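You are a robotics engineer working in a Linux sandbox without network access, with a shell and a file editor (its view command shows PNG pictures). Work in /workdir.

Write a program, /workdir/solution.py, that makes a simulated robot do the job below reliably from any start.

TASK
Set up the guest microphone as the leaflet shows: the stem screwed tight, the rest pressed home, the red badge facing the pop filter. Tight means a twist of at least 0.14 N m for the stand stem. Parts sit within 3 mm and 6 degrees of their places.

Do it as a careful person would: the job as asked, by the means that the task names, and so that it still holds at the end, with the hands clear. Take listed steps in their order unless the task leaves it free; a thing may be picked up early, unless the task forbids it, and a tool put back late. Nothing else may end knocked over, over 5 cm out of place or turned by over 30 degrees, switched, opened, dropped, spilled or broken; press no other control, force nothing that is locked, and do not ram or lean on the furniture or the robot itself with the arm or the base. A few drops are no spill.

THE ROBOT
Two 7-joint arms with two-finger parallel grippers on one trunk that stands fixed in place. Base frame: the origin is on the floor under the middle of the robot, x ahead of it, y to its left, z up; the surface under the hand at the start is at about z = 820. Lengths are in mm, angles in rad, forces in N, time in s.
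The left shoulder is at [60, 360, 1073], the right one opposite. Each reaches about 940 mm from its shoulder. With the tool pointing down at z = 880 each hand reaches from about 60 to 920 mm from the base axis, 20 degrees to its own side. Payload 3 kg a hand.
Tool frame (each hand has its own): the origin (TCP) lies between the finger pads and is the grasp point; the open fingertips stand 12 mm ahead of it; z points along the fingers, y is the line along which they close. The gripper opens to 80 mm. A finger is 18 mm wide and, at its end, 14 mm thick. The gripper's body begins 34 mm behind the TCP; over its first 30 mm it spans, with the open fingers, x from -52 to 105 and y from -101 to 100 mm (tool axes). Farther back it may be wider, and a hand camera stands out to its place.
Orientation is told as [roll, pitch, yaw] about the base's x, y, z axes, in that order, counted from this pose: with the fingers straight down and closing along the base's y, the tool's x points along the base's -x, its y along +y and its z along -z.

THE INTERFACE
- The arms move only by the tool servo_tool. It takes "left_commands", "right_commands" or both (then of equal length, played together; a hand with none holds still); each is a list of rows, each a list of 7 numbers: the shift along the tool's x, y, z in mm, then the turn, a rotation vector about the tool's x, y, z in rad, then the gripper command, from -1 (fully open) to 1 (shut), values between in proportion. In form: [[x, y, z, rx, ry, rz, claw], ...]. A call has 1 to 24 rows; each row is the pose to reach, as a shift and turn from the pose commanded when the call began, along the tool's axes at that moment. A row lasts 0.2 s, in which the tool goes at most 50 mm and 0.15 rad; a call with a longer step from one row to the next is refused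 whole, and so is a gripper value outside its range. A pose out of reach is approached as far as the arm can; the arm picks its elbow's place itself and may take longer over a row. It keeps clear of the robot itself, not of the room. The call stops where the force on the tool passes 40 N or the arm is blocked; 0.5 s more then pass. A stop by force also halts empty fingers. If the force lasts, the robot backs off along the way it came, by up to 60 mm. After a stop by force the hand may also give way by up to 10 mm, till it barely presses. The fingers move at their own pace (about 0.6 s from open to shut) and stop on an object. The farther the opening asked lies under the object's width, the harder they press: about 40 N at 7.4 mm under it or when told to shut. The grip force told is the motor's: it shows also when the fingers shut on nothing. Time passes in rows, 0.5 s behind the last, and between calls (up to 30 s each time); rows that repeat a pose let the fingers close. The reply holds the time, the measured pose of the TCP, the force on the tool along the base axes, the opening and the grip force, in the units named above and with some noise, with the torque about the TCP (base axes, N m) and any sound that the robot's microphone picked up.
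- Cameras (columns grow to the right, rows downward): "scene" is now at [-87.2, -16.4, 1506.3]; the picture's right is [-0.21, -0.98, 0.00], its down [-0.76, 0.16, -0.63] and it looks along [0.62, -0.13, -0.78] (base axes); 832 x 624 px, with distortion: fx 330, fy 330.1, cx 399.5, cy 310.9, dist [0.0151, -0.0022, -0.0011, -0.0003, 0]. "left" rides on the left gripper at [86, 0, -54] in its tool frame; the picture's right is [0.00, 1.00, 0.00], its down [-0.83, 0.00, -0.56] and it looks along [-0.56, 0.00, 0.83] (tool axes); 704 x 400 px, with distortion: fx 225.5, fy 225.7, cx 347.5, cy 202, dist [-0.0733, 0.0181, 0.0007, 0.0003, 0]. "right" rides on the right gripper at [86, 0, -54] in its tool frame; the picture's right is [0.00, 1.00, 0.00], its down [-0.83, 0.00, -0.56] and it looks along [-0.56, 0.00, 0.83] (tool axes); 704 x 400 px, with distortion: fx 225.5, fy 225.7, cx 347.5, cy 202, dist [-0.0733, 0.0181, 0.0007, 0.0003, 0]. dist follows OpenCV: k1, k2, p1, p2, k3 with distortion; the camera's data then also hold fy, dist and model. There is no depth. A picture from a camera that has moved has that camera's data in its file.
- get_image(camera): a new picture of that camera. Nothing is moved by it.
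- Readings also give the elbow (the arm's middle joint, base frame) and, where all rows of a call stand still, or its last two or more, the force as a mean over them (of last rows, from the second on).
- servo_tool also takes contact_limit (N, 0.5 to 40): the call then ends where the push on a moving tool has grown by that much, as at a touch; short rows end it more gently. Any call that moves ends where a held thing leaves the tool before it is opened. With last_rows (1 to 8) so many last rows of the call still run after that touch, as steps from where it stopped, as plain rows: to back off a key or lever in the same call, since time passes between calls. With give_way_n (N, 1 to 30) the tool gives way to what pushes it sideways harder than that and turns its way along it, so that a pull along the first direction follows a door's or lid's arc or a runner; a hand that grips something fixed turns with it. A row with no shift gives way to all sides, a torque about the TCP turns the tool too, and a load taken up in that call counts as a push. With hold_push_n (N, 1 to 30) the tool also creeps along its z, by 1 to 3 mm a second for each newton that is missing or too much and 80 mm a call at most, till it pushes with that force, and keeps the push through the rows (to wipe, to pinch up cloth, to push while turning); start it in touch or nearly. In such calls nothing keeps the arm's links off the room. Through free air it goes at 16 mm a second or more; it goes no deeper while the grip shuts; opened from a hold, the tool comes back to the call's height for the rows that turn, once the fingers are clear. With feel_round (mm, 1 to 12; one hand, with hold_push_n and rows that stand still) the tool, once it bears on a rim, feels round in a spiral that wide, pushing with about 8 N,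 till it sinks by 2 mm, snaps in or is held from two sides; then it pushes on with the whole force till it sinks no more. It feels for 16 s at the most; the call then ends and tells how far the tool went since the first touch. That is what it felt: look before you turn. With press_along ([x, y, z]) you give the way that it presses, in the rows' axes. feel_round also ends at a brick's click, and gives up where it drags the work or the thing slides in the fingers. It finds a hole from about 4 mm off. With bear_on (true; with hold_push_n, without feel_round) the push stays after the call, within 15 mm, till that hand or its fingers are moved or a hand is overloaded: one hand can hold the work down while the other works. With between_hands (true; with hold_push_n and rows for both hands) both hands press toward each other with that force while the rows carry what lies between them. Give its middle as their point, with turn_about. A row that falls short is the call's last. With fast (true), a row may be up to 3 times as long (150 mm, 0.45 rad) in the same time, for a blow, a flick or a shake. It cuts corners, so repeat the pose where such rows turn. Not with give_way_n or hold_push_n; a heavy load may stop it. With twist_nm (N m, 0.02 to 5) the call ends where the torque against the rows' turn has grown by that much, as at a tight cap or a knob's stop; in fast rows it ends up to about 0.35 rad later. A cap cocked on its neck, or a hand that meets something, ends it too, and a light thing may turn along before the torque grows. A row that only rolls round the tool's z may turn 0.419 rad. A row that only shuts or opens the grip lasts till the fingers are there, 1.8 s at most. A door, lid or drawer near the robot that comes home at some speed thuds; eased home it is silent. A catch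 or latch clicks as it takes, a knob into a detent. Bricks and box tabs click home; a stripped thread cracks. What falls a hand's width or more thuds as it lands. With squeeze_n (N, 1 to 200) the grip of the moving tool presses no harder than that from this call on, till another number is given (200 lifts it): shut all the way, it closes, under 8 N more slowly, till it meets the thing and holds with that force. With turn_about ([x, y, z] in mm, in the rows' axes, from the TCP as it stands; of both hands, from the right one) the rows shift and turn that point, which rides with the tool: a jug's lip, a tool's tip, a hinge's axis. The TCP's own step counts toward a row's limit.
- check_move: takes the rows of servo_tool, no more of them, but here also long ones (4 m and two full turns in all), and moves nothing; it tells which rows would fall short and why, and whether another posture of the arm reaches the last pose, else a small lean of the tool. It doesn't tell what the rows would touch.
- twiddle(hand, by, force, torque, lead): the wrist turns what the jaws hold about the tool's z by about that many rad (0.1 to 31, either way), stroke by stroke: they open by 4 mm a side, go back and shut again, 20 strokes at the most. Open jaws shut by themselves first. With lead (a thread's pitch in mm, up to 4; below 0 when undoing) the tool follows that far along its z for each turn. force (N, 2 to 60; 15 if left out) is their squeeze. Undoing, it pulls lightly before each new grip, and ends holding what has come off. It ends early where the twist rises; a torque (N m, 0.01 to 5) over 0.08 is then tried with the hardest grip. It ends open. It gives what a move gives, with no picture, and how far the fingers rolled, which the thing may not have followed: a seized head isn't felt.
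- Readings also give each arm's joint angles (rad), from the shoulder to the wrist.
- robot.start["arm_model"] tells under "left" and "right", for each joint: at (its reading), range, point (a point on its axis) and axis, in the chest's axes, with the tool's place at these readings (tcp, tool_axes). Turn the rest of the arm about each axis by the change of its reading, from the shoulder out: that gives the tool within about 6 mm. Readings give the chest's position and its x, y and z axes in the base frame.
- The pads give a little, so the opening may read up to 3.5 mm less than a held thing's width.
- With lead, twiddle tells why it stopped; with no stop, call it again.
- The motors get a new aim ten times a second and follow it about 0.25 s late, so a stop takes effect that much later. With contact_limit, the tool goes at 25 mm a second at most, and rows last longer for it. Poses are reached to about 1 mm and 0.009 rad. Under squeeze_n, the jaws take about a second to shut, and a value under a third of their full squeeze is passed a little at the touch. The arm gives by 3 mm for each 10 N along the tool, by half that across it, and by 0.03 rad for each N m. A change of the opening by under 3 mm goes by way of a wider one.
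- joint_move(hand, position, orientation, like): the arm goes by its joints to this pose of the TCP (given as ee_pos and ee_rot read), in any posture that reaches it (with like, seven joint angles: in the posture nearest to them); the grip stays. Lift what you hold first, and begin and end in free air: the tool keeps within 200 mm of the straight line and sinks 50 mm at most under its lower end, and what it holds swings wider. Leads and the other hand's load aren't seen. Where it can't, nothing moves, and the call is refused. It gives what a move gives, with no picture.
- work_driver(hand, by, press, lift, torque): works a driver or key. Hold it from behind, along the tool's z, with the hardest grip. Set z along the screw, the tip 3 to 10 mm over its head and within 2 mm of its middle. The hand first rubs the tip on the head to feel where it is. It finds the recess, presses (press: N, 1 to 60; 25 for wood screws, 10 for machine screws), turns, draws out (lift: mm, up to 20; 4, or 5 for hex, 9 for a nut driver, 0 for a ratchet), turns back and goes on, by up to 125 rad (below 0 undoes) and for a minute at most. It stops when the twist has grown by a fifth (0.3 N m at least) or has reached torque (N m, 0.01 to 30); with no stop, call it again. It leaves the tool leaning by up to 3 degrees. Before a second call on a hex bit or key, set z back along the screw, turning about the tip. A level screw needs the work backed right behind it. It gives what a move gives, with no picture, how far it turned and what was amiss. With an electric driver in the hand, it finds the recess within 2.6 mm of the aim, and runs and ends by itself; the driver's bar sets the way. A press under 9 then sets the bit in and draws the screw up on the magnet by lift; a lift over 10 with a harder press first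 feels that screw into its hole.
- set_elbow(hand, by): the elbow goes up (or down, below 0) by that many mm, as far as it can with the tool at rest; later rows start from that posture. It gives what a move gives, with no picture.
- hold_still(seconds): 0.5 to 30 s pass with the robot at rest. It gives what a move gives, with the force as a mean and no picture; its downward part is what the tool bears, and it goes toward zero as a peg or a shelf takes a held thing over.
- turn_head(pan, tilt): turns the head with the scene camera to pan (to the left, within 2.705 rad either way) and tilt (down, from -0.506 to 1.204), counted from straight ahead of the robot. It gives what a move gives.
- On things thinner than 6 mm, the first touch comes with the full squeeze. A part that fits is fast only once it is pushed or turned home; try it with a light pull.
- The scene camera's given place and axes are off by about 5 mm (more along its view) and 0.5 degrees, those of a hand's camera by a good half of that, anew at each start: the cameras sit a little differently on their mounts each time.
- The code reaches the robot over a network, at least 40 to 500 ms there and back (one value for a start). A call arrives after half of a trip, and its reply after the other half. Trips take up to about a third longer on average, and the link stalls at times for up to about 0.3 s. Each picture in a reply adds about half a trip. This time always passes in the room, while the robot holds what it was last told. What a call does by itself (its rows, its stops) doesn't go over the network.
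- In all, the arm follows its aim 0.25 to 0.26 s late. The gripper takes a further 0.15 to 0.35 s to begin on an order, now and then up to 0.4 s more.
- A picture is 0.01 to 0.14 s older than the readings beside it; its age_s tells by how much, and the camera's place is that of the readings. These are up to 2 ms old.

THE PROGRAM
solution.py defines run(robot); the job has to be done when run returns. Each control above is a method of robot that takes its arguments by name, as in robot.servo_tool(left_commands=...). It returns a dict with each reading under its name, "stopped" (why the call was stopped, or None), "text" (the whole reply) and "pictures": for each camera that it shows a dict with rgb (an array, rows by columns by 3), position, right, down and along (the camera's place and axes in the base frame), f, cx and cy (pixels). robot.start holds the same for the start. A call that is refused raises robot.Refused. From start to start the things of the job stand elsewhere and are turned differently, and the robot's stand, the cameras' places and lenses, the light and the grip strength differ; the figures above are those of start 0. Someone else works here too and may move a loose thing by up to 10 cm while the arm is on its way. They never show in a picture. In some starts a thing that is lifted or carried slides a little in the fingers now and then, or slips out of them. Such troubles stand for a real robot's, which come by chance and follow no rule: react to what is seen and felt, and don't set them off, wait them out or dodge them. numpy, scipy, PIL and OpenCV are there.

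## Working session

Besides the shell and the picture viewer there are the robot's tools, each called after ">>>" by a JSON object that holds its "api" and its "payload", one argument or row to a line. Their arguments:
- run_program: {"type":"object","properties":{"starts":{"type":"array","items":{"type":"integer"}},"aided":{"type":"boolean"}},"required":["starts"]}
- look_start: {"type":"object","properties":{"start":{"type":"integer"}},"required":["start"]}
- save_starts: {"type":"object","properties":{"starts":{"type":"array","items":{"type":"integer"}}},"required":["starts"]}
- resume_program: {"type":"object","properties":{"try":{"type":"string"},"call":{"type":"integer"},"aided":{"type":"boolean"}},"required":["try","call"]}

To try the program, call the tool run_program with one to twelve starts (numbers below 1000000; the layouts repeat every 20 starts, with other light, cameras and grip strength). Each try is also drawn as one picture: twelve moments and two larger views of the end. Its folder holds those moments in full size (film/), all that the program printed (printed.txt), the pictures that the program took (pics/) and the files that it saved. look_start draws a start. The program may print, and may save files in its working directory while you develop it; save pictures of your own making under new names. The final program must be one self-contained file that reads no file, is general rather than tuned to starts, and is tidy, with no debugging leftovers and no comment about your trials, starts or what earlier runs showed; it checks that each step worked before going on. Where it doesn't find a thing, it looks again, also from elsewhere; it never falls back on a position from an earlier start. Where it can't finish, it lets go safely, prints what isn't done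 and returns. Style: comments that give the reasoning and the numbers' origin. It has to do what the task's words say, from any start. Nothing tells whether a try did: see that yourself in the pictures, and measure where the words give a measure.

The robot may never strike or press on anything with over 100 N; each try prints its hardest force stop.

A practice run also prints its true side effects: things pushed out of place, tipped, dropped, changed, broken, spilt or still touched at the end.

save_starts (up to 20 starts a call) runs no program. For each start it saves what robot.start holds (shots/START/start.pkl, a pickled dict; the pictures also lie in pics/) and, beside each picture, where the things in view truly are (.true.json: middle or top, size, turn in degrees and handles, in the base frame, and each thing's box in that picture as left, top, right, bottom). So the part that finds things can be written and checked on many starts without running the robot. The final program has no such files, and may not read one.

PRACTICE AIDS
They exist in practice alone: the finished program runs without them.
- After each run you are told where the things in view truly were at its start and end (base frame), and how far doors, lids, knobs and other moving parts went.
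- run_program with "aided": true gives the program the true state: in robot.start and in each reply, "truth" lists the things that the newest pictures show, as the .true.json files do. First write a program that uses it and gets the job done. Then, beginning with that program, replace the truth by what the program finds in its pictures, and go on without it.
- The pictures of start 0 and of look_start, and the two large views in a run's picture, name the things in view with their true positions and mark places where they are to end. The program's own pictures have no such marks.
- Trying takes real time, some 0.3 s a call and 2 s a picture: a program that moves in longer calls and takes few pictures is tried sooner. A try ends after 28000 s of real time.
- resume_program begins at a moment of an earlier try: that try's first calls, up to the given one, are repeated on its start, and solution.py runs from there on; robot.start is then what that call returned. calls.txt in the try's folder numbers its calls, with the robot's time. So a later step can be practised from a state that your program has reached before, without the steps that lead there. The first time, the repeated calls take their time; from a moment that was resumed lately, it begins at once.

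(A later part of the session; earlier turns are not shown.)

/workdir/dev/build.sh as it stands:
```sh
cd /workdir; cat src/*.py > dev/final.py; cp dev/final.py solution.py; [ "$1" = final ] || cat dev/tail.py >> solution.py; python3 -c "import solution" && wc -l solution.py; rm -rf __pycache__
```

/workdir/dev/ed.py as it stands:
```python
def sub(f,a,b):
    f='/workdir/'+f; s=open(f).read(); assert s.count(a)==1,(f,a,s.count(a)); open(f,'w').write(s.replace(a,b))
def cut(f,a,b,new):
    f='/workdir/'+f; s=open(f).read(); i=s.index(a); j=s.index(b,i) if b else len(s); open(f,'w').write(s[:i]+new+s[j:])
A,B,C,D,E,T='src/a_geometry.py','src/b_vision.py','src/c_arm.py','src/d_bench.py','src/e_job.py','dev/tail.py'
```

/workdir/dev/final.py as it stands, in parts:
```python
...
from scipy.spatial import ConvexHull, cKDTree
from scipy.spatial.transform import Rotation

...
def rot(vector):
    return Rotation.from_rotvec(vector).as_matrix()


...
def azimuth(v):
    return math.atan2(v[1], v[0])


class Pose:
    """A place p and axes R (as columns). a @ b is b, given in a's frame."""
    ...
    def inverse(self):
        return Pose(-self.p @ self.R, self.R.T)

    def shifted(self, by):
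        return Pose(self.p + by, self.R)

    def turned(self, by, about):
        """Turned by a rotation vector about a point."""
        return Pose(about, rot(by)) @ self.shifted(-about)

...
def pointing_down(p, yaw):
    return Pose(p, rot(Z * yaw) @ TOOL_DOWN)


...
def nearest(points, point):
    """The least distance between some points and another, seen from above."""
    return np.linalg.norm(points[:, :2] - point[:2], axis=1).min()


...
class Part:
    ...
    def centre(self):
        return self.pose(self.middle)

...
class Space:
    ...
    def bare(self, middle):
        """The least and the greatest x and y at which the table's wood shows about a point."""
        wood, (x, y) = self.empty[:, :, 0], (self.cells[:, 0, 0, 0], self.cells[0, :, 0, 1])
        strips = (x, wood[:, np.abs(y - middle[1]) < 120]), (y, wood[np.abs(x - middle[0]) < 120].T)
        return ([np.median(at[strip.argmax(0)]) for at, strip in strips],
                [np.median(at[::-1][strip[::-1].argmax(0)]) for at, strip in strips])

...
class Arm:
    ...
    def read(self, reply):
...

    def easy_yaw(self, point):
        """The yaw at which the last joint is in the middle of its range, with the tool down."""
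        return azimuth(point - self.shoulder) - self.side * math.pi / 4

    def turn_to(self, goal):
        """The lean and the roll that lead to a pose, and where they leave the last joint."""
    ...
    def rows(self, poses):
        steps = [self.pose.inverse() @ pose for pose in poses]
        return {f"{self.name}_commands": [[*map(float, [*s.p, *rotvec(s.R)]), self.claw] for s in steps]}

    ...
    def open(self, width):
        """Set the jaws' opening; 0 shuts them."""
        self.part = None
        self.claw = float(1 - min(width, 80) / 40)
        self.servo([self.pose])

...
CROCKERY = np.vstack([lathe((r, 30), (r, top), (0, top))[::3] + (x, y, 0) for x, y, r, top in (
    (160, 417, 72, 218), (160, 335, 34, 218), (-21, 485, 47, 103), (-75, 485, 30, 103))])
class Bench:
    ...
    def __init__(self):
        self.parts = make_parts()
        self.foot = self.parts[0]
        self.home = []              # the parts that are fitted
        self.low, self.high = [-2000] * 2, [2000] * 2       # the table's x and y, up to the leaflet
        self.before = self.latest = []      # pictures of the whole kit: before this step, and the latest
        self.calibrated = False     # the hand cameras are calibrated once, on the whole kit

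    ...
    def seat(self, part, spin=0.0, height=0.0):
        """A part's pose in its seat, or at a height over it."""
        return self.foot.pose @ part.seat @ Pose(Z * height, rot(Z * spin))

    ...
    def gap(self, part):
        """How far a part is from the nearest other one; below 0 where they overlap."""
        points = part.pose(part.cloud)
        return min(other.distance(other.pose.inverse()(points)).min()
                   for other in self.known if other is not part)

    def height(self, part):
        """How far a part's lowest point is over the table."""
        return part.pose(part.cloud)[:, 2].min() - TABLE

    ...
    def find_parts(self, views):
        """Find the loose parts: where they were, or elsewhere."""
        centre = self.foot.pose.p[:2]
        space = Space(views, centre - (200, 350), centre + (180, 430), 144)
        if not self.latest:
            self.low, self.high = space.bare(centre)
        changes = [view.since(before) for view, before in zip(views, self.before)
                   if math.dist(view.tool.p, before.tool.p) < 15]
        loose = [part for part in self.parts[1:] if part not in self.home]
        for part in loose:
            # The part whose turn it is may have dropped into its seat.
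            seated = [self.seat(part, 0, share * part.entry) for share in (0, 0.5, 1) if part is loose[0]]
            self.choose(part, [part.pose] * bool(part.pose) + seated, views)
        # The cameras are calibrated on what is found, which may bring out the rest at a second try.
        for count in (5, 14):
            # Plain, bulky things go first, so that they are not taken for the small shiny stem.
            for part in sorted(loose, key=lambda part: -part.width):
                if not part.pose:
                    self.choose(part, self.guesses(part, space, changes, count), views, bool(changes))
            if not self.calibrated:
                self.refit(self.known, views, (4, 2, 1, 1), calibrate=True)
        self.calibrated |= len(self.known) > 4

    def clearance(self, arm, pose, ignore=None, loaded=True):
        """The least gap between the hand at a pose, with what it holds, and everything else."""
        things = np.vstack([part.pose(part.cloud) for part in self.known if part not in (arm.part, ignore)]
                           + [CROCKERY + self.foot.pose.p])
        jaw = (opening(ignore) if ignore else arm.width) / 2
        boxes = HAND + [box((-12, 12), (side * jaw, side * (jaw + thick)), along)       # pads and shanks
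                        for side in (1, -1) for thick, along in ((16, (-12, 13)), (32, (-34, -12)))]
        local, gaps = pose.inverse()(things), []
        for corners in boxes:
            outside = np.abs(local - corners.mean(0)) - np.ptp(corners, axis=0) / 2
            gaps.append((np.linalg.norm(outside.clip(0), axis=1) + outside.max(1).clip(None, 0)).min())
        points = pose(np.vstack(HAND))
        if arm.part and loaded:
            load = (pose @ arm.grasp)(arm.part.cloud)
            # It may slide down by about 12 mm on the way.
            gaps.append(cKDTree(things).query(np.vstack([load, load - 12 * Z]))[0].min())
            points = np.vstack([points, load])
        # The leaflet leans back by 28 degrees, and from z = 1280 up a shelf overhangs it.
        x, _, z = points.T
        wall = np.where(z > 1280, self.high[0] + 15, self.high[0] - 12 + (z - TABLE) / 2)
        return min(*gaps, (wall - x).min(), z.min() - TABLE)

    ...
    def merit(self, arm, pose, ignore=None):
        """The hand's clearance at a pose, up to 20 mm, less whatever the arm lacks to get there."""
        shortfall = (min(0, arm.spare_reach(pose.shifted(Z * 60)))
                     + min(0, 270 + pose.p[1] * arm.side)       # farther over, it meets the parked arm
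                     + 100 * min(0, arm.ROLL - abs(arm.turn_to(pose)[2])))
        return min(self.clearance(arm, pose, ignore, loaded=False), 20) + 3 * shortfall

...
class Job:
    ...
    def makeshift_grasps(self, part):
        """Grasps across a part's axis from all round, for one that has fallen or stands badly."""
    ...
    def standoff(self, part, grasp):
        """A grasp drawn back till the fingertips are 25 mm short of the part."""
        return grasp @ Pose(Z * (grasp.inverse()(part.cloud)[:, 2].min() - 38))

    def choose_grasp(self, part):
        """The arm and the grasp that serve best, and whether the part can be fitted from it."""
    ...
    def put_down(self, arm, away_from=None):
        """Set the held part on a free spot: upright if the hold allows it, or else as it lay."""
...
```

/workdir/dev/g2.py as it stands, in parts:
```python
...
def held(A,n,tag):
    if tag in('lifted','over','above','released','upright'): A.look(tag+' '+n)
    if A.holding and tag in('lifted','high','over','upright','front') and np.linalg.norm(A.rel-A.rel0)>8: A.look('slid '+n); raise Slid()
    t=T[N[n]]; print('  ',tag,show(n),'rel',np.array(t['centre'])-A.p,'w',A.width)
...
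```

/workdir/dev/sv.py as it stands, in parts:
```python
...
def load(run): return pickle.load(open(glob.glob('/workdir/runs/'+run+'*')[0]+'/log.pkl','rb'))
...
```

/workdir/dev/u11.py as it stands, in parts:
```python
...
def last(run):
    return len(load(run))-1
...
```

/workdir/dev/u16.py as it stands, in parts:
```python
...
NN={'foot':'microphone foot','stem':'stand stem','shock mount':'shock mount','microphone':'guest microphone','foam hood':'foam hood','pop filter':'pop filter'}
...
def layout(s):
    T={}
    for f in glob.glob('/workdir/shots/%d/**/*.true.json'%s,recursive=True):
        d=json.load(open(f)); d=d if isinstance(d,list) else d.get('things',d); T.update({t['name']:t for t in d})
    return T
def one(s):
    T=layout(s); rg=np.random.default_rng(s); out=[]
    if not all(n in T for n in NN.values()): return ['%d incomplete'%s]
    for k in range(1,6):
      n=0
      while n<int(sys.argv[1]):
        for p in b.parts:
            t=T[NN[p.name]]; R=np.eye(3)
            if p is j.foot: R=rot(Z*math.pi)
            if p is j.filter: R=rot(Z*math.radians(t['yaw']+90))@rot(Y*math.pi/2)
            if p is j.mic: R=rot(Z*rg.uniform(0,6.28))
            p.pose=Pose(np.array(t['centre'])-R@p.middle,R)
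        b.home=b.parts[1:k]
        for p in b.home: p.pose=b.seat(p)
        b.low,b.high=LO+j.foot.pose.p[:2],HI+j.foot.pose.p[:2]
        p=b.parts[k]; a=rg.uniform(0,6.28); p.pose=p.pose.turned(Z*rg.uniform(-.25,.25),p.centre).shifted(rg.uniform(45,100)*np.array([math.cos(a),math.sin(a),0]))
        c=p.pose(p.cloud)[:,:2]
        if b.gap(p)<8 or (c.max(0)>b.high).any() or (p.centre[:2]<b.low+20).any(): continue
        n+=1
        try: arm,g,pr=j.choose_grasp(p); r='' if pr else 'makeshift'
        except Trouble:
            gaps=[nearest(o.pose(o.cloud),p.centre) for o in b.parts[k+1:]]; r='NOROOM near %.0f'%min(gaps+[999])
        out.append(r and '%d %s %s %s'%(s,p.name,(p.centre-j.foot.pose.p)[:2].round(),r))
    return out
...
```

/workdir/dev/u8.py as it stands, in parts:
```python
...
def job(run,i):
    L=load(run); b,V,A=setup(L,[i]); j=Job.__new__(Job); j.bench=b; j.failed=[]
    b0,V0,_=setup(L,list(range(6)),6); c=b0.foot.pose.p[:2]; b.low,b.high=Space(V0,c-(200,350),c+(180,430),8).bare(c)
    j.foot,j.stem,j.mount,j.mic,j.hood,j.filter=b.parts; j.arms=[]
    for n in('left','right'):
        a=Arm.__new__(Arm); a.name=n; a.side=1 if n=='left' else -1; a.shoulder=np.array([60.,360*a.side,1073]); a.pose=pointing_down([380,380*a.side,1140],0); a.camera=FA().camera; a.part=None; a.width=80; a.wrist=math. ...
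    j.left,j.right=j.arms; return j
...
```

```bash
cd /workdir && grep -l "foot is not where" runs/*/printed.txt | wc -l; cat dev/sv.py | head -40; python3 - <<'EOF'
exec(open('dev/ed.py').read())
sub(C,'''    def easy_yaw(self, point):''','''    def forearm(self, pose):
        """The middles of balls of 65 mm radius that fill the wrist and the forearm, with the elbow up.

        By the arm's model the sixth joint lies 88 mm beside the wrist, toward the elbow. Pictures
        show the forearm's bar 75 mm beside that joint, toward the robot's middle.
        """
        wrist = pose @ Pose(-210 * Z)
        wrist = wrist @ Pose(R=rot(Z * azimuth(wrist.inverse()(self.shoulder + 500 * Z))))
        bar = -75 * self.side
        return wrist([(88, 0, 0), (88, bar, 0), (150, 0, -35), (150, bar, -35), (210, bar / 2, -70)])

    def easy_yaw(self, point):''')
sub(D,'''        self.before = self.latest = [] ''','''        self.crockery = np.zeros((0, 3))    # points on it, once the guest's place has been found
        self.before = self.latest = [] ''')
sub(D,'''            self.low, self.high = space.bare(centre)
''','''            self.low, self.high = space.bare(centre)
            self.crockery = CROCKERY + self.foot.pose.p
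''')
sub(D,'''+ [CROCKERY + self.foot.pose.p])''','''+ [self.crockery])''')
sub(D,'''        """The least gap between the hand at a pose, with what it holds, and everything else."""''','''        """The least gap between the arm at a pose, with what it holds, and everything else."""''')
sub(D,'''        local, gaps = pose.inverse()(things), []
''','''        local, gaps = pose.inverse()(things), [cdist(things, arm.forearm(pose)).min() - 65]
''')
sub(A,'''from scipy.spatial.transform''','''from scipy.spatial.distance import cdist
from scipy.spatial.transform''')
EOF
sh dev/build.sh final
```

```text
3
exec(open('/workdir/dev/vt.py').read()); exec(open('/workdir/src/d_bench.py').read())
def load(run): return pickle.load(open(glob.glob('/workdir/runs/'+run+'*')[0]+'/log.pkl','rb'))
def setup(L,idx,at=None):
    """bench and views as they were at log entry `at` (default: first of idx)"""
    e=L[idx[0] if at is None else at]; b=Bench(); arms={'left':FA(),'right':FA()}
    for i in idx: arms[L[i]['cam']].camera=Pose(*L[i]['camera'])
    for p,q in zip(b.parts,e['parts']): p.pose=q and Pose(*q)
    b.home=b.parts[1:1+e['home']]
    return b,[mk2(L,i,arms) for i in idx],arms
def mk2(L,i,arms):
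    e=L[i]; v=mk(e,arms)
    if e.get('helped'):
        h=FA(); h.pose=Pose(*e['helped'][:2]); h.width=e['helped'][2]; v=View(v.lens,v.arm,h)
    return v
def truth(L,i):
    return {p:L[i]['truth'].get(n) for p,n in NAMES.items()}
def show(b,views,T):
    for p in b.parts:
        t=T[p.name]; print('  %-12s'%p.name,'NONE' if not p.pose else '%s tilt %.1f sup %.2f'%(p.centre-t['centre'],math.degrees(p.pose.tilt),support(p,views,b.known)),'T',t['centre'],t['tilt'])
1433 solution.py
```

```bash
cd /workdir && grep -l "foot is not where" runs/*/printed.txt; cat > dev/u19.py <<'EOF'
# forearm clearance, by the new model, at every logged picture pose of earlier runs
exec(open('/workdir/dev/u8.py').read().split("if __name__")[0])
from scipy.spatial.distance import cdist
j=job('033_start63',5); b=j.bench; rows=[]
for f in sorted(glob.glob('/workdir/runs/0[2-4]*/log.pkl')):
    try: L=pickle.load(open(f,'rb'))
    except Exception: continue
    for i,e in enumerate(L):
        if not e['parts'][0] or e['p'][2]>960: continue
        for p,q in zip(b.parts,e['parts']): p.pose=q and Pose(*q)
        arm=j.left if e['cam']=='left' else j.right
        things=np.vstack([p.pose(p.cloud) for p in b.known]+[CROCKERY+j.foot.pose.p])
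        rows.append((cdist(things,arm.forearm(Pose(e['p'],e['R']))).min()-65,f.split('/')[-2],i,e['cam'],e['home'],(e['p']-j.foot.pose.p).round(),round(math.degrees(Pose(e['p'],e['R']).tilt)),e['tag']))
rows.sort(key=by_score); print(len(rows))
for r in rows[:25]: print('%.0f'%r[0],*r[1:])
arm=j.left; pts=b.parts[4].cloud+(468,-65,1002.5); print('216:',cdist(pts,arm.forearm(pointing_down([470.7,-224.6,878],3.1))).min()-65)
EOF
grep -n "a_geometry\|cdist" dev/vt.py | head -3; time python3 dev/u19.py
```

```text
runs/023_start102/printed.txt
runs/024_start102/printed.txt
runs/024_start105/printed.txt
2:exec(open('/workdir/src/a_geometry.py').read()+open('/workdir/src/b_vision.py').read())Traceback (most recent call last):
  File "/workdir/dev/u19.py", line 9, in <module>
    if not e['parts'][0] or e['p'][2]>960: continue
           ~^^^^^^^^^
KeyError: 'parts'

real	0m1.462s
user	0m1.082s
sys	0m0.274s
```

```bash
cd /workdir && sed -i "s/if not e\['parts'\]\[0\]/if 'home' not in e or 'parts' not in e or not e['parts'][0]/" dev/u19.py && time python3 dev/u19.py
```

```text
1643
-6 034_start60 88 left 0 [ -57. -106.   17.] 150 pick
4 024_start105 58 right 3 [ 160. -112.   39.] 179 pick
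16 030_start25 49 right 3 [  51. -120.   39.] 180 pick
16 025_start113 30 right 3 [  77. -146.   38.] 180 pick
17 039_start205 52 right 3 [  48. -118.   39.] 180 pick
17 025_start105 31 right 3 [  49. -119.   39.] 180 pick
17 024_start113 31 right 3 [  77. -145.   39.] 180 pick
17 032_start45 111 right 3 [  47. -119.   37.] 180 pick
19 033_start63 90 right 3 [  48. -114.   38.] 180 pick
22 034_start60 72 right 0 [  6. 172.  17.] 170 pick
22 024_start102 89 left 4 [ 36. 135.  15.] 179 pick
22 030_start27 48 right 3 [  66. -143.   38.] 180 pick
23 027_start107 47 right 3 [  65. -143.   39.] 180 pick
25 029_start28 50 right 3 [  67. -138.   38.] 180 pick
26 024_start102 88 left 4 [ 39. 138.  53.] 179 pick
27 032_start45 112 right 3 [  49. -118.   63.] 180 carry measure_held
27 024_start102 97 left 4 [ 26. 132.  15.] 179 pick
27 039_start205 53 right 3 [  48. -119.   63.] 180 carry measure_held
28 033_start69 57 left 2 [  61. -110.   23.] 169 pick
28 031_start42 53 right 3 [  66. -160.   38.] 180 pick
29 033_start63 91 right 3 [  48. -117.   62.] 180 carry measure_held
32 041_start62 89 right 3 [  58. -162.   38.] 180 pick
34 029_start22 55 right 3 [  53. -163.   37.] 180 pick
34 024_start102 96 left 4 [ 26. 135.  54.] 179 pick
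34 025_start110 32 right 3 [  38. -131.   38.] 180 pick
216: 15.940500004392518
real	0m9.939s
user	0m2.040s
sys	0m1.787s
```

```bash
cd /workdir && python3 - <<'EOF'
exec(open('dev/ed.py').read())
cut(C,'''        By the arm's model the sixth''','''    def easy_yaw''','''        By the arm's model the sixth joint lies 88 mm beside the wrist, toward the elbow. Pictures
        show the forearm's bar 75 mm beside that joint, toward the robot's middle; the 35 mm on the
        other side allow for the elbow's swing.
        """
        wrist = pose @ Pose(-210 * Z)
        wrist = wrist @ Pose(R=rot(Z * azimuth(wrist.inverse()(self.shoulder + 500 * Z))))
        return wrist([(x, y * self.side, z) for x, z in ((88, 0), (150, -35), (210, -70))
                      for y in (-75, -20, 35)])

''')
EOF
sh dev/build.sh final; python3 dev/u19.py | (head -12; tail -1)
cat > dev/u20.py <<'EOF'
# randomly moved hood / filter: which grasp, and then which spot for putting down
src=open('/workdir/dev/u16.py').read()
exec(src.split('def one(s)')[0])
from scipy.spatial.distance import cdist
class Got(Exception): pass
def fgap(arm,pose,part):
    return cdist(np.vstack([p.pose(p.cloud) for p in b.known if p is not part]+[b.crockery]),arm.forearm(pose)).min()-65
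def one(s):
    T=layout(s); rg=np.random.default_rng(s+int(sys.argv[3])); out=[]
    for k in map(int,sys.argv[2]):
      n=0
      while n<int(sys.argv[1]):
        for p in b.parts:
            t=T[NN[p.name]]; R=np.eye(3)
            if p is j.foot: R=rot(Z*math.pi)
            if p is j.filter: R=rot(Z*math.radians(t['yaw']+90))@rot(Y*math.pi/2)
            if p is j.mic: R=rot(Z*rg.uniform(0,6.28))
            p.pose=Pose(np.array(t['centre'])-R@p.middle,R)
        b.home=b.parts[1:k]
        for p in b.home: p.pose=b.seat(p)
        b.low,b.high=LO+j.foot.pose.p[:2],HI+j.foot.pose.p[:2]; b.crockery=CROCKERY+j.foot.pose.p
        for a in j.arms: a.part=None; a.pose=pointing_down([380,380*a.side,1140],0); a.wrist=math.pi/4; a.width=80
        p=b.parts[k]; a=rg.uniform(0,6.28); p.pose=p.pose.turned(Z*rg.uniform(-.45,.45),p.centre).shifted(rg.uniform(70,110)*np.array([math.cos(a),math.sin(a),0]))
        c=p.pose(p.cloud)[:,:2]
        if b.gap(p)<8 or (c.max(0)>b.high).any() or (p.centre[:2]<b.low+20).any(): continue
        n+=1; at=(p.centre-j.foot.pose.p)[:2].round()
        try:
            arm,g,pr=j.choose_grasp(p); tool=p.pose@g; r='' if pr else 'makeshift'
            fg=fgap(arm,tool,p)
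            if fg<5 or not pr: r+=' %s tilt %.0f clear %.0f fore %.0f'%(arm.name,180-math.degrees(tool.tilt),b.clearance(arm,tool,p),fg)
            if not pr:
                arm.wrist=arm.turn_to(tool)[2]; arm.pose=tool; arm.part,arm.grasp,arm.width=p,g.inverse(),p.width
                arm.move=lambda *a,**k:None
                def tr(arm,goal): raise Got(goal)
                j.travel=tr
                try: j.put_down(arm)
                except Got as e:
                    spot=e.args[0].shifted(-25*Z); p.pose=spot@arm.grasp
                    r+=' -> %s tilt %.0f clear %.0f fore %.0f'%((p.centre-j.foot.pose.p)[:2].round(),math.degrees(p.pose.tilt),b.clearance(arm,spot,loaded=False),fgap(arm,spot,p))
                    arm.part=None; arm.pose=pointing_down([380,380*arm.side,1140],0); arm.wrist=math.pi/4; p.pose=p.pose.shifted(-Z*b.height(p))
                    a2,g2,pr2=j.choose_grasp(p); r+=' then %s %s'%(a2.name,pr2 or 'AGAIN')
        except Trouble as e:
            gaps=[nearest(o.pose(o.cloud),p.centre) for o in b.parts[k+1:]]; r='NOROOM near %.0f %s'%(min(gaps+[999]),e)
        out.append(r and '%d %s %s %s'%(s,p.name,at,r))
    return out
with Pool(2) as P: R=sum(P.map(one,range(20)),[])
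print(len(R),'noroom',sum('NOROOM' in r for r in R),'makeshift',sum('make' in r for r in R),'again',sum('AGAIN' in r for r in R)); print('\n'.join(r for r in R if r)[:7000])
EOF
time timeout 560 python3 dev/u20.py 8 45 0
```

```text
1434 solution.py
1643
-18 034_start60 88 left 0 [ -57. -106.   17.] 150 pick
4 024_start105 58 right 3 [ 160. -112.   39.] 179 pick
16 030_start25 49 right 3 [  51. -120.   39.] 180 pick
16 025_start113 30 right 3 [  77. -146.   38.] 180 pick
17 033_start69 137 left 3 [ -44. -160.   29.] 179 pick
17 039_start205 52 right 3 [  48. -118.   39.] 180 pick
17 033_start69 161 left 3 [ -45. -159.   31.] 179 pick
17 025_start105 31 right 3 [  49. -119.   39.] 180 pick
17 024_start113 31 right 3 [  77. -145.   39.] 180 pick
17 032_start45 111 right 3 [  47. -119.   37.] 180 pick
18 033_start69 145 left 3 [ -44. -159.   28.] 179 pick
320 noroom 7 makeshift 7 again 0
3 foam hood [ 78. -82.] makeshift left tilt 50 clear 7 fore 65 -> [-93. 120.] tilt 0 clear 17 fore 154 then right True
4 pop filter [ -9. 332.] NOROOM near 999 the hands have no room at the pop filter
6 foam hood [  75. -102.] makeshift right tilt 20 clear 9 fore 9 -> [-93. 120.] tilt 0 clear 33 fore 72 then right True
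6 foam hood [  65. -113.] makeshift right tilt 20 clear 11 fore 11 -> [-93. 120.] tilt 0 clear 33 fore 72 then right True
7 foam hood [104. -83.] makeshift left tilt 50 clear -1 fore 19 -> [-93. 120.] tilt 0 clear 17 fore 158 then right True
7 foam hood [ 94. -71.] makeshift left tilt 50 clear 1 fore 41 -> [-93. 120.] tilt 0 clear 17 fore 158 then right True
7 pop filter [ -8. 353.] NOROOM near 999 the hands have no room at the pop filter
8 foam hood [ 98. -57.] NOROOM near 271 the hands have no room at the foam hood
8 foam hood [104. -61.] NOROOM near 276 the hands have no room at the foam hood
9 foam hood [ 109. -129.]  right tilt 0 clear 0 fore 0
10 foam hood [104. -54.] NOROOM near 261 the hands have no room at the foam hood
11 pop filter [  7. 345.] NOROOM near 999 the hands have no room at the pop filter
14 foam hood [  80. -115.]  right tilt 0 clear -6 fore -6
14 foam hood [  70. -106.] makeshift left tilt 50 clear 13 fore 67 -> [-93. 120.] tilt 0 clear 17 fore 162 then right True
14 pop filter [ 36. 335.] NOROOM near 999 the hands have no room at the pop filter
15 foam hood [  75. -107.]  right tilt 0 clear 2 fore 2
17 foam hood [  90. -109.] makeshift left tilt 50 clear 5 fore 17 -> [-93. 120.] tilt 0 clear 17 fore 168 then right True
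18 foam hood [  47. -117.]  right tilt 0 clear 5 fore 5
real	0m58.933s
user	1m48.649s
sys	0m0.158s
```

```bash
cd /workdir && cat > dev/u21.py <<'EOF'
src=open('/workdir/dev/u20.py').read()
exec(src.split('def one(s):\n    T=layout(s); rg=np.random.default_rng(s+')[0])
def place(s,k):
    T=layout(s)
    for p in b.parts:
        t=T[NN[p.name]]; R=np.eye(3)
        if p is j.foot: R=rot(Z*math.pi)
        if p is j.filter: R=rot(Z*math.radians(t['yaw']+90))@rot(Y*math.pi/2)
        p.pose=Pose(np.array(t['centre'])-R@p.middle,R)
    b.home=b.parts[1:k]
    for p in b.home: p.pose=b.seat(p)
    b.low,b.high=LO+j.foot.pose.p[:2],HI+j.foot.pose.p[:2]; b.crockery=CROCKERY+j.foot.pose.p
if __name__=='__main__':
  place(4,5); p=j.filter
  for x,y in((-9,332),(-8,353),(36,335),(65,327),(-60,330),(80,290)):
    s=''
    for yaw in range(-40,41,10):
        R=rot(Z*math.radians(yaw))@rot(Y*math.pi/2); p.pose=Pose(j.foot.pose.p+(x,y,7)-R@p.middle,R)
        best=[]
        for G in (j.proper_grasps,j.makeshift_grasps):
            best.append(max(min(b.merit(j.left,q,p) for q in(p.pose@g,p.pose@j.standoff(p,g))) for g in G(p)))
        s+=' %d:%.0f/%.0f'%(yaw,*best)
    print(x,y,s,len(list(j.makeshift_grasps(p))))
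EOF
python3 dev/u21.py; python3 - <<'EOF'
import json,glob
for s in (3,16):
  for f in glob.glob(f'/workdir/shots/{s}/pics/*scene.true.json'):
    d=json.load(open(f)); d=d if isinstance(d,list) else d.get('things',d)
    for t in d:
        if t['name'] in('water jug','mug','teaspoon','microphone foot','leaflet'): print({k:v for k,v in t.items() if k!='box'})
EOF
```

```text
-9 332  -40:-133/-17 -30:-69/-16 -20:-1/-9 -10:12/0 0:16/6 10:20/18 20:20/20 30:20/20 40:20/20 2
-8 353  -40:-156/-32 -30:-96/-31 -20:-31/-29 -10:2/-19 0:8/-8 10:12/-1 20:20/16 30:20/20 40:20/20 2
36 335  -40:-127/-9 -30:-75/-8 -20:-18/-13 -10:12/-10 0:12/1 10:19/9 20:20/15 30:20/20 40:20/20 2
65 327  -40:-130/-17 -30:-64/-2 -20:-8/4 -10:9/1 0:9/9 10:7/20 20:8/20 30:4/20 40:9/20 2
-60 330  -40:-115/-5 -30:-53/-5 -20:12/9 -10:20/18 0:20/20 10:20/20 20:20/20 30:20/20 40:20/20 2
80 290  -40:-112/-15 -30:-50/-6 -20:12/0 -10:8/16 0:3/20 10:4/20 20:7/20 30:8/20 40:6/20 2
{'name': 'leaflet', 'centre': [702.0, -42.0, 953.0], 'size': [420.0, 193.0, 265.0], 'yaw': -90.0, 'tilt': 0, 'foot_top_z': [820.0, 1085.0]}
{'name': 'microphone foot', 'centre': [470.0, -65.0, 845.0], 'size': [144.0, 144.0, 50.0], 'yaw': -90.0, 'tilt': 0, 'foot_top_z': [820.0, 870.0]}
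{'name': 'water jug', 'centre': [630.0, 330.0, 925.0], 'size': [175.0, 119.0, 210.0], 'yaw': -90.0, 'tilt': 0, 'foot_top_z': [820.0, 1030.0], 'handles': [[630.0, 249.0, 954.0]]}
{'name': 'teaspoon', 'centre': [420.0, 320.0, 827.0], 'size': [140.0, 29.0, 14.0], 'yaw': -5.0, 'tilt': 0, 'foot_top_z': [820.0, 834.0], 'handles': [[401.0, 321.0, 827.0]]}
{'name': 'mug', 'centre': [430.0, 420.0, 867.0], 'size': [116.0, 78.0, 95.0], 'yaw': 180.0, 'tilt': 0, 'foot_top_z': [820.0, 915.0], 'handles': [[376.0, 420.0, 875.0]]}
{'name': 'microphone foot', 'centre': [470.0, -65.0, 845.0], 'size': [144.0, 144.0, 50.0], 'yaw': -90.0, 'tilt': 0, 'foot_top_z': [820.0, 870.0]}
{'name': 'water jug', 'centre': [630.0, 330.0, 925.0], 'size': [175.0, 119.0, 210.0], 'yaw': -90.0, 'tilt': 0, 'foot_top_z': [820.0, 1030.0], 'handles': [[630.0, 250.0, 954.0]]}
{'name': 'teaspoon', 'centre': [420.0, 320.0, 827.0], 'size': [140.0, 29.0, 14.0], 'yaw': -5.0, 'tilt': 0, 'foot_top_z': [820.0, 834.0], 'handles': [[401.0, 322.0, 827.0]]}
{'name': 'leaflet', 'centre': [699.0, -65.0, 953.0], 'size': [420.0, 193.0, 265.0], 'yaw': -90.0, 'tilt': 0, 'foot_top_z': [820.0, 1085.0]}
{'name': 'mug', 'centre': [315.0, -560.0, 867.0], 'size': [116.0, 78.0, 95.0], 'yaw': 110.0, 'tilt': 0, 'foot_top_z': [820.0, 915.0], 'handles': [[297.0, -510.0, 875.0]]}
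{'name': 'mug', 'centre': [730.0, 370.0, 1369.0], 'size': [116.0, 78.0, 95.0], 'yaw': 140.0, 'tilt': 0, 'foot_top_z': [1322.0, 1417.0], 'handles': [[689.0, 404.0, 1377.0]]}
{'name': 'mug', 'centre': [430.0, 420.0, 867.0], 'size': [116.0, 78.0, 95.0], 'yaw': 180.0, 'tilt': 0, 'foot_top_z': [820.0, 915.0], 'handles': [[376.0, 420.0, 875.0]]}
```

```bash
cd /workdir && cat > dev/u22.py <<'EOF'
import pickle,glob,numpy as np,math
n=0
for f in sorted(glob.glob('/workdir/runs/0[1-4]*/log.pkl')):
    try: L=pickle.load(open(f,'rb'))
    except Exception: continue
    if not L or not isinstance(L[0],dict) or not L[-1].get('truth'): continue
    n+=1; last={}; held=set()
    for e in L:
        for k,t in e.get('truth',{}).items():
            if k not in('microphone foot','stand stem','shock mount','guest microphone','foam hood','pop filter') or k in held: continue
            c=np.array(t['centre'])
            if k in last:
                d=c-last[k][0]
                if abs(d[2])>3: held.add(k)
                elif np.hypot(*d[:2])>15: print(f.split('/')[-2],k,d[:2],round(np.hypot(*d[:2])),'turn',round((t['yaw']-last[k][1]+180)%360-180),e.get('tag'),e.get('home'))
            last[k]=c,t['yaw']
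print(n)
EOF
python3 dev/u22.py
```

```text
020_start107 shock mount [-72. -16.] 74 turn -3 near mount None
020_start114 foam hood [-11.  63.] 64 turn -4 near hood None
021_start108 pop filter [  1. -64.] 64 turn 14 near filter None
021_start113 foam hood [-61.  20.] 64 turn -1 near hood None
022_start108 foam hood [-24.   7.] 25 turn 0 pick 3
022_start108 foam hood [-39.  13.] 41 turn 9 survey 3
023_start100 pop filter [-13. -53.] 55 turn -6 survey 4
023_start101 shock mount [-72.   4.] 72 turn 6 pick 1
023_start110 foam hood [-59.  -4.] 59 turn 2 pick 3
023_start110 foam hood [-25.  -1.] 25 turn 2 survey 3
024_start119 foam hood [ 47. -25.] 53 turn 0 pick 3
026_start101 shock mount [-24.  56.] 61 turn -6 survey 1
027_start107 shock mount [25. 57.] 62 turn 52 survey 1
027_start107 shock mount [-189.  -84.] 207 turn 170 survey 1
027_start107 foam hood [ 24. -46.] 52 turn 12 survey 3
027_start107 pop filter [-73.   0.] 73 turn 0 survey 4
028_start112 shock mount [-15.  49.] 51 turn 2 pick 1
028_start112 shock mount [-49.   7.] 49 turn -103 survey 1
028_start114 shock mount [ 13. -42.] 44 turn 35 survey 1
028_start114 shock mount [-76.  28.] 81 turn -98 survey 1
028_start115 shock mount [ 93. 251.] 268 turn -103 survey 1
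029_start22 shock mount [-93.  -5.] 93 turn 2 pick 1
029_start34 foam hood [-87. -32.] 93 turn -1 pick 3
029_start39 foam hood [84. -2.] 84 turn 0 pick 3
030_start29 pop filter [-34. -58.] 67 turn 9 pick 4
030_start29 pop filter [-19. -32.] 37 turn 5 survey 4
030_start31 shock mount [-45.  47.] 65 turn -1 pick 1
030_start32 pop filter [50. 18.] 53 turn 1 pick 4
030_start32 pop filter [14.  6.] 15 turn -1 survey 4
030_start32 pop filter [-121. -101.] 158 turn 0 survey 4
030_start33 foam hood [-49.  20.] 53 turn 0 pick 3
030_start33 foam hood [-19.   7.] 20 turn 0 survey 3
031_start48 foam hood [-57.  -4.] 57 turn 0 pick 3
031_start51 shock mount [-9. 19.] 21 turn 3 survey 1
031_start51 shock mount [ 25. -64.] 69 turn -1 pick 1
031_start54 foam hood [ 63. -12.] 64 turn 0 pick 3
032_start43 foam hood [-38. -44.] 58 turn -2 pick 3
033_start69 foam hood [ 36. -56.] 67 turn -132 survey 2
033_start69 foam hood [-165.  360.] 396 turn 172 survey 3
034_start60 guest microphone [-25. 244.] 245 turn 152 survey 0
034_start60 stand stem [ 37. 282.] 284 turn -143 survey 0
034_start60 shock mount [25. 43.] 50 turn 0 pick 0
034_start60 stand stem [-50.  15.] 52 turn 4 survey 0
034_start60 stand stem [ -10. -295.] 295 turn 144 survey 0
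035_start60 guest microphone [-25. 245.] 246 turn 145 survey 0
035_start60 foam hood [69. 19.] 72 turn -1 pick 3
036_start69 foam hood [66. 23.] 70 turn 3 pick 3
036_start69 foam hood [-83. -28.] 88 turn 15 survey 3
041_start62 stand stem [26. 31.] 40 turn -13 survey 0
041_start62 shock mount [-92.  -7.] 92 turn 2 pick 1
041_start62 shock mount [-35.  19.] 40 turn 27 survey 1
041_start62 guest microphone [ -5. 324.] 324 turn 17 survey 2
041_start72 stand stem [ 16. -53.] 55 turn 8 survey 0
041_start72 shock mount [-111. -141.] 179 turn 157 survey 1
041_start72 guest microphone [-28.   3.] 28 turn 17 survey 2
041_start79 stand stem [-158.   13.] 159 turn 162 survey 0
041_start79 shock mount [-25.  71.] 75 turn 135 survey 1
041_start79 guest microphone [ 31. 127.] 131 turn 17 survey 2
045_start216 guest microphone [ 11. -18.] 21 turn 1 survey 4
045_start216 stand stem [ 12. -16.] 20 turn -11 survey 4
045_start216 shock mount [ 12. -16.] 20 turn -11 survey 4
045_start216 foam hood [ 11. -18.] 21 turn 0 survey 4
045_start216 microphone foot [ 12. -16.] 20 turn -11 survey 4
93
```

```bash
cd /workdir && sed 's/rg.uniform(-.45,.45)/rg.uniform(-.9,-.4)/' dev/u20.py > dev/u23.py && time timeout 500 python3 dev/u23.py 2 5 0 | cut -c1-170; echo 4 > dev/home.txt && sh dev/build.sh
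```

```text
40 noroom 3 makeshift 3 again 0
3 pop filter [ -3. 333.] NOROOM near 999 the hands have no room at the pop filter
8 pop filter [-89. 309.] makeshift left tilt 0 clear 12 fore 104 -> [-53. 160.] tilt 90 clear 32 fore 99 then left True
9 pop filter [ -9. 349.] NOROOM near 999 the hands have no room at the pop filter
14 pop filter [-93. 328.] makeshift left tilt 0 clear 14 fore 118 -> [ -53. -160.] tilt 90 clear 42 fore 54 then left True
15 pop filter [ 18. 341.] NOROOM near 999 the hands have no room at the pop filter
17 pop filter [ 47. 311.] makeshift left tilt 0 clear 5 fore 72 -> [ -53. -160.] tilt 90 clear 36 fore 55 then left True
1551 solution.py
real	0m4.349s
user	0m7.006s
sys	0m0.217s
```

>>> {"api": "resume_program", "payload": {
  "try": "042_start216",
  "call": 257,
  "aided": true
}}

```text
start 216: the program ran to its end; ended at 1311 s after 283 calls; force stops 0; side effects: none; picture: runs/046_start216/film.png
truly, at the start (base frame, mm): guest microphone middle [474.0, -197.0, 884.0], turned -165.0 degrees; stand stem middle [366.0, -127.0, 855.0], turned 56.0 degrees; shock mount middle [480.0, 75.0, 845.0], turned -85.0 degrees; foam hood middle [530.0, -286.0, 851.0], turned 25.0 degrees; pop filter middle [481.0, 168.0, 827.0], turned -88.0 degrees; on air switch middle [808.0, -415.0, 1120.0], turned to -0.0 degrees (shut 0.0, open 24.0); leaflet middle [699.0, -65.0, 953.0], turned -90.0 degrees; water jug middle [630.0, 330.0, 925.0], turned -90.0 degrees; microphone foot middle [470.0, -65.0, 845.0], turned -90.0 degrees; tumbler middle [700.0, 100.0, 1368.0], turned -90.0 degrees; tumbler middle [700.0, 200.0, 1368.0], turned -90.0 degrees; succulent middle [710.0, -130.0, 1374.0], turned -90.0 degrees;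 teaspoon middle [420.0, 320.0, 827.0], turned -5.0 degrees; mug middle [430.0, 420.0, 867.0], turned 180.0 degrees; spray bottle trigger middle [222.0, -545.0, 1045.0], turned to -0.0 degrees (shut 0.0, open 20.0); cards drawer middle [463.0, -36.0, 691.0], slid to 0.0 (shut 0.0, open 300.0)
truly, at the end (base frame, mm): guest microphone middle [469.0, -64.0, 988.0], turned -93.0 degrees; stand stem middle [468.0, -65.0, 882.0], turned 116.0 degrees; shock mount middle [468.0, -65.0, 929.0], turned -100.0 degrees; foam hood middle [469.0, -64.0, 1034.0], turned 15.0 degrees; pop filter middle [345.0, 39.0, 827.0], turned 60.0 degrees; spray bottle trigger middle [222.0, -545.0, 1045.0], turned to -0.0 degrees (shut 0.0, open 20.0); mug middle [430.0, 420.0, 867.0], turned 180.0 degrees; teaspoon middle [417.0, 320.0, 827.0], turned -8.0 degrees; spray bottle middle [185.0, -545.0, 955.0], turned -180.0 degrees; water jug middle [630.0, 330.0, 925.0], turned -90.0 degrees; mug middle [315.0, -560.0, 867.0], turned 110.0 degrees; script sheet middle [455.0, -620.0, 820.0], its own corners [[369.0, -715.0, 820.0], [516.0, -733.0, 821.0], [541.0, -525.0, 820.0], [394.0, -507.0, 820.0]], 100% lying open; kettle switch middle [563.0, 613.0, 858.0], turned to 0.0 degrees (shut 0.0, open 14.0); mug middle [730.0, 370.0, 1369.0], turned 140.0 degrees; mug middle [685.0, 555.0, 1369.0], turned -110.0 degrees; tumbler middle [700.0, 200.0, 1368.0], turned -90.0 degrees
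truly, parts that move: on air switch turns from 0 (shut) to 24 (open) degrees: -0 at the start, -0 to -0 on the way, -0 at the end; spray bottle trigger turns from 0 (shut) to 20 (open) degrees: -0 at the start, -0 to -0 on the way, -0 at the end; cards drawer slides from 0 (shut) to 300 (open) mm: 0 at the start, 0 to 0 on the way, 0 at the end; kettle switch turns from 0 (shut) to 14 (open) degrees: 0 at the start, 0 to 0 on the way, 0 at the end; kettle lid turns from 0 (shut) to 82 (open) degrees: -0 at the start, -0 to -0 on the way, -0 at the end; stationery drawer slides from 0 (shut) to 300 (open) mm: 0 at the start, 0 to 0 on the way, 0 at the end; cleaning drawer slides from 0 (shut) to 300 (open) mm: 0 at the start, 0 to 0 on the way, 0 at the end
Trying again: the left hand was stopped on its way.
Trying again: the pop filter was not found.
Trying again: the pop filter was not found.
Trying again: the pop filter was not found.
Trying again: the pop filter was not found.
Trying again: the pop filter was not found.
Trying again: the pop filter was not found.
Trying again: the pop filter was not found.
Trying again: the pop filter was not found.
Trying again: the pop filter was not found.
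Trying again: the pop filter was not found.
Not fitted: pop filter.
```

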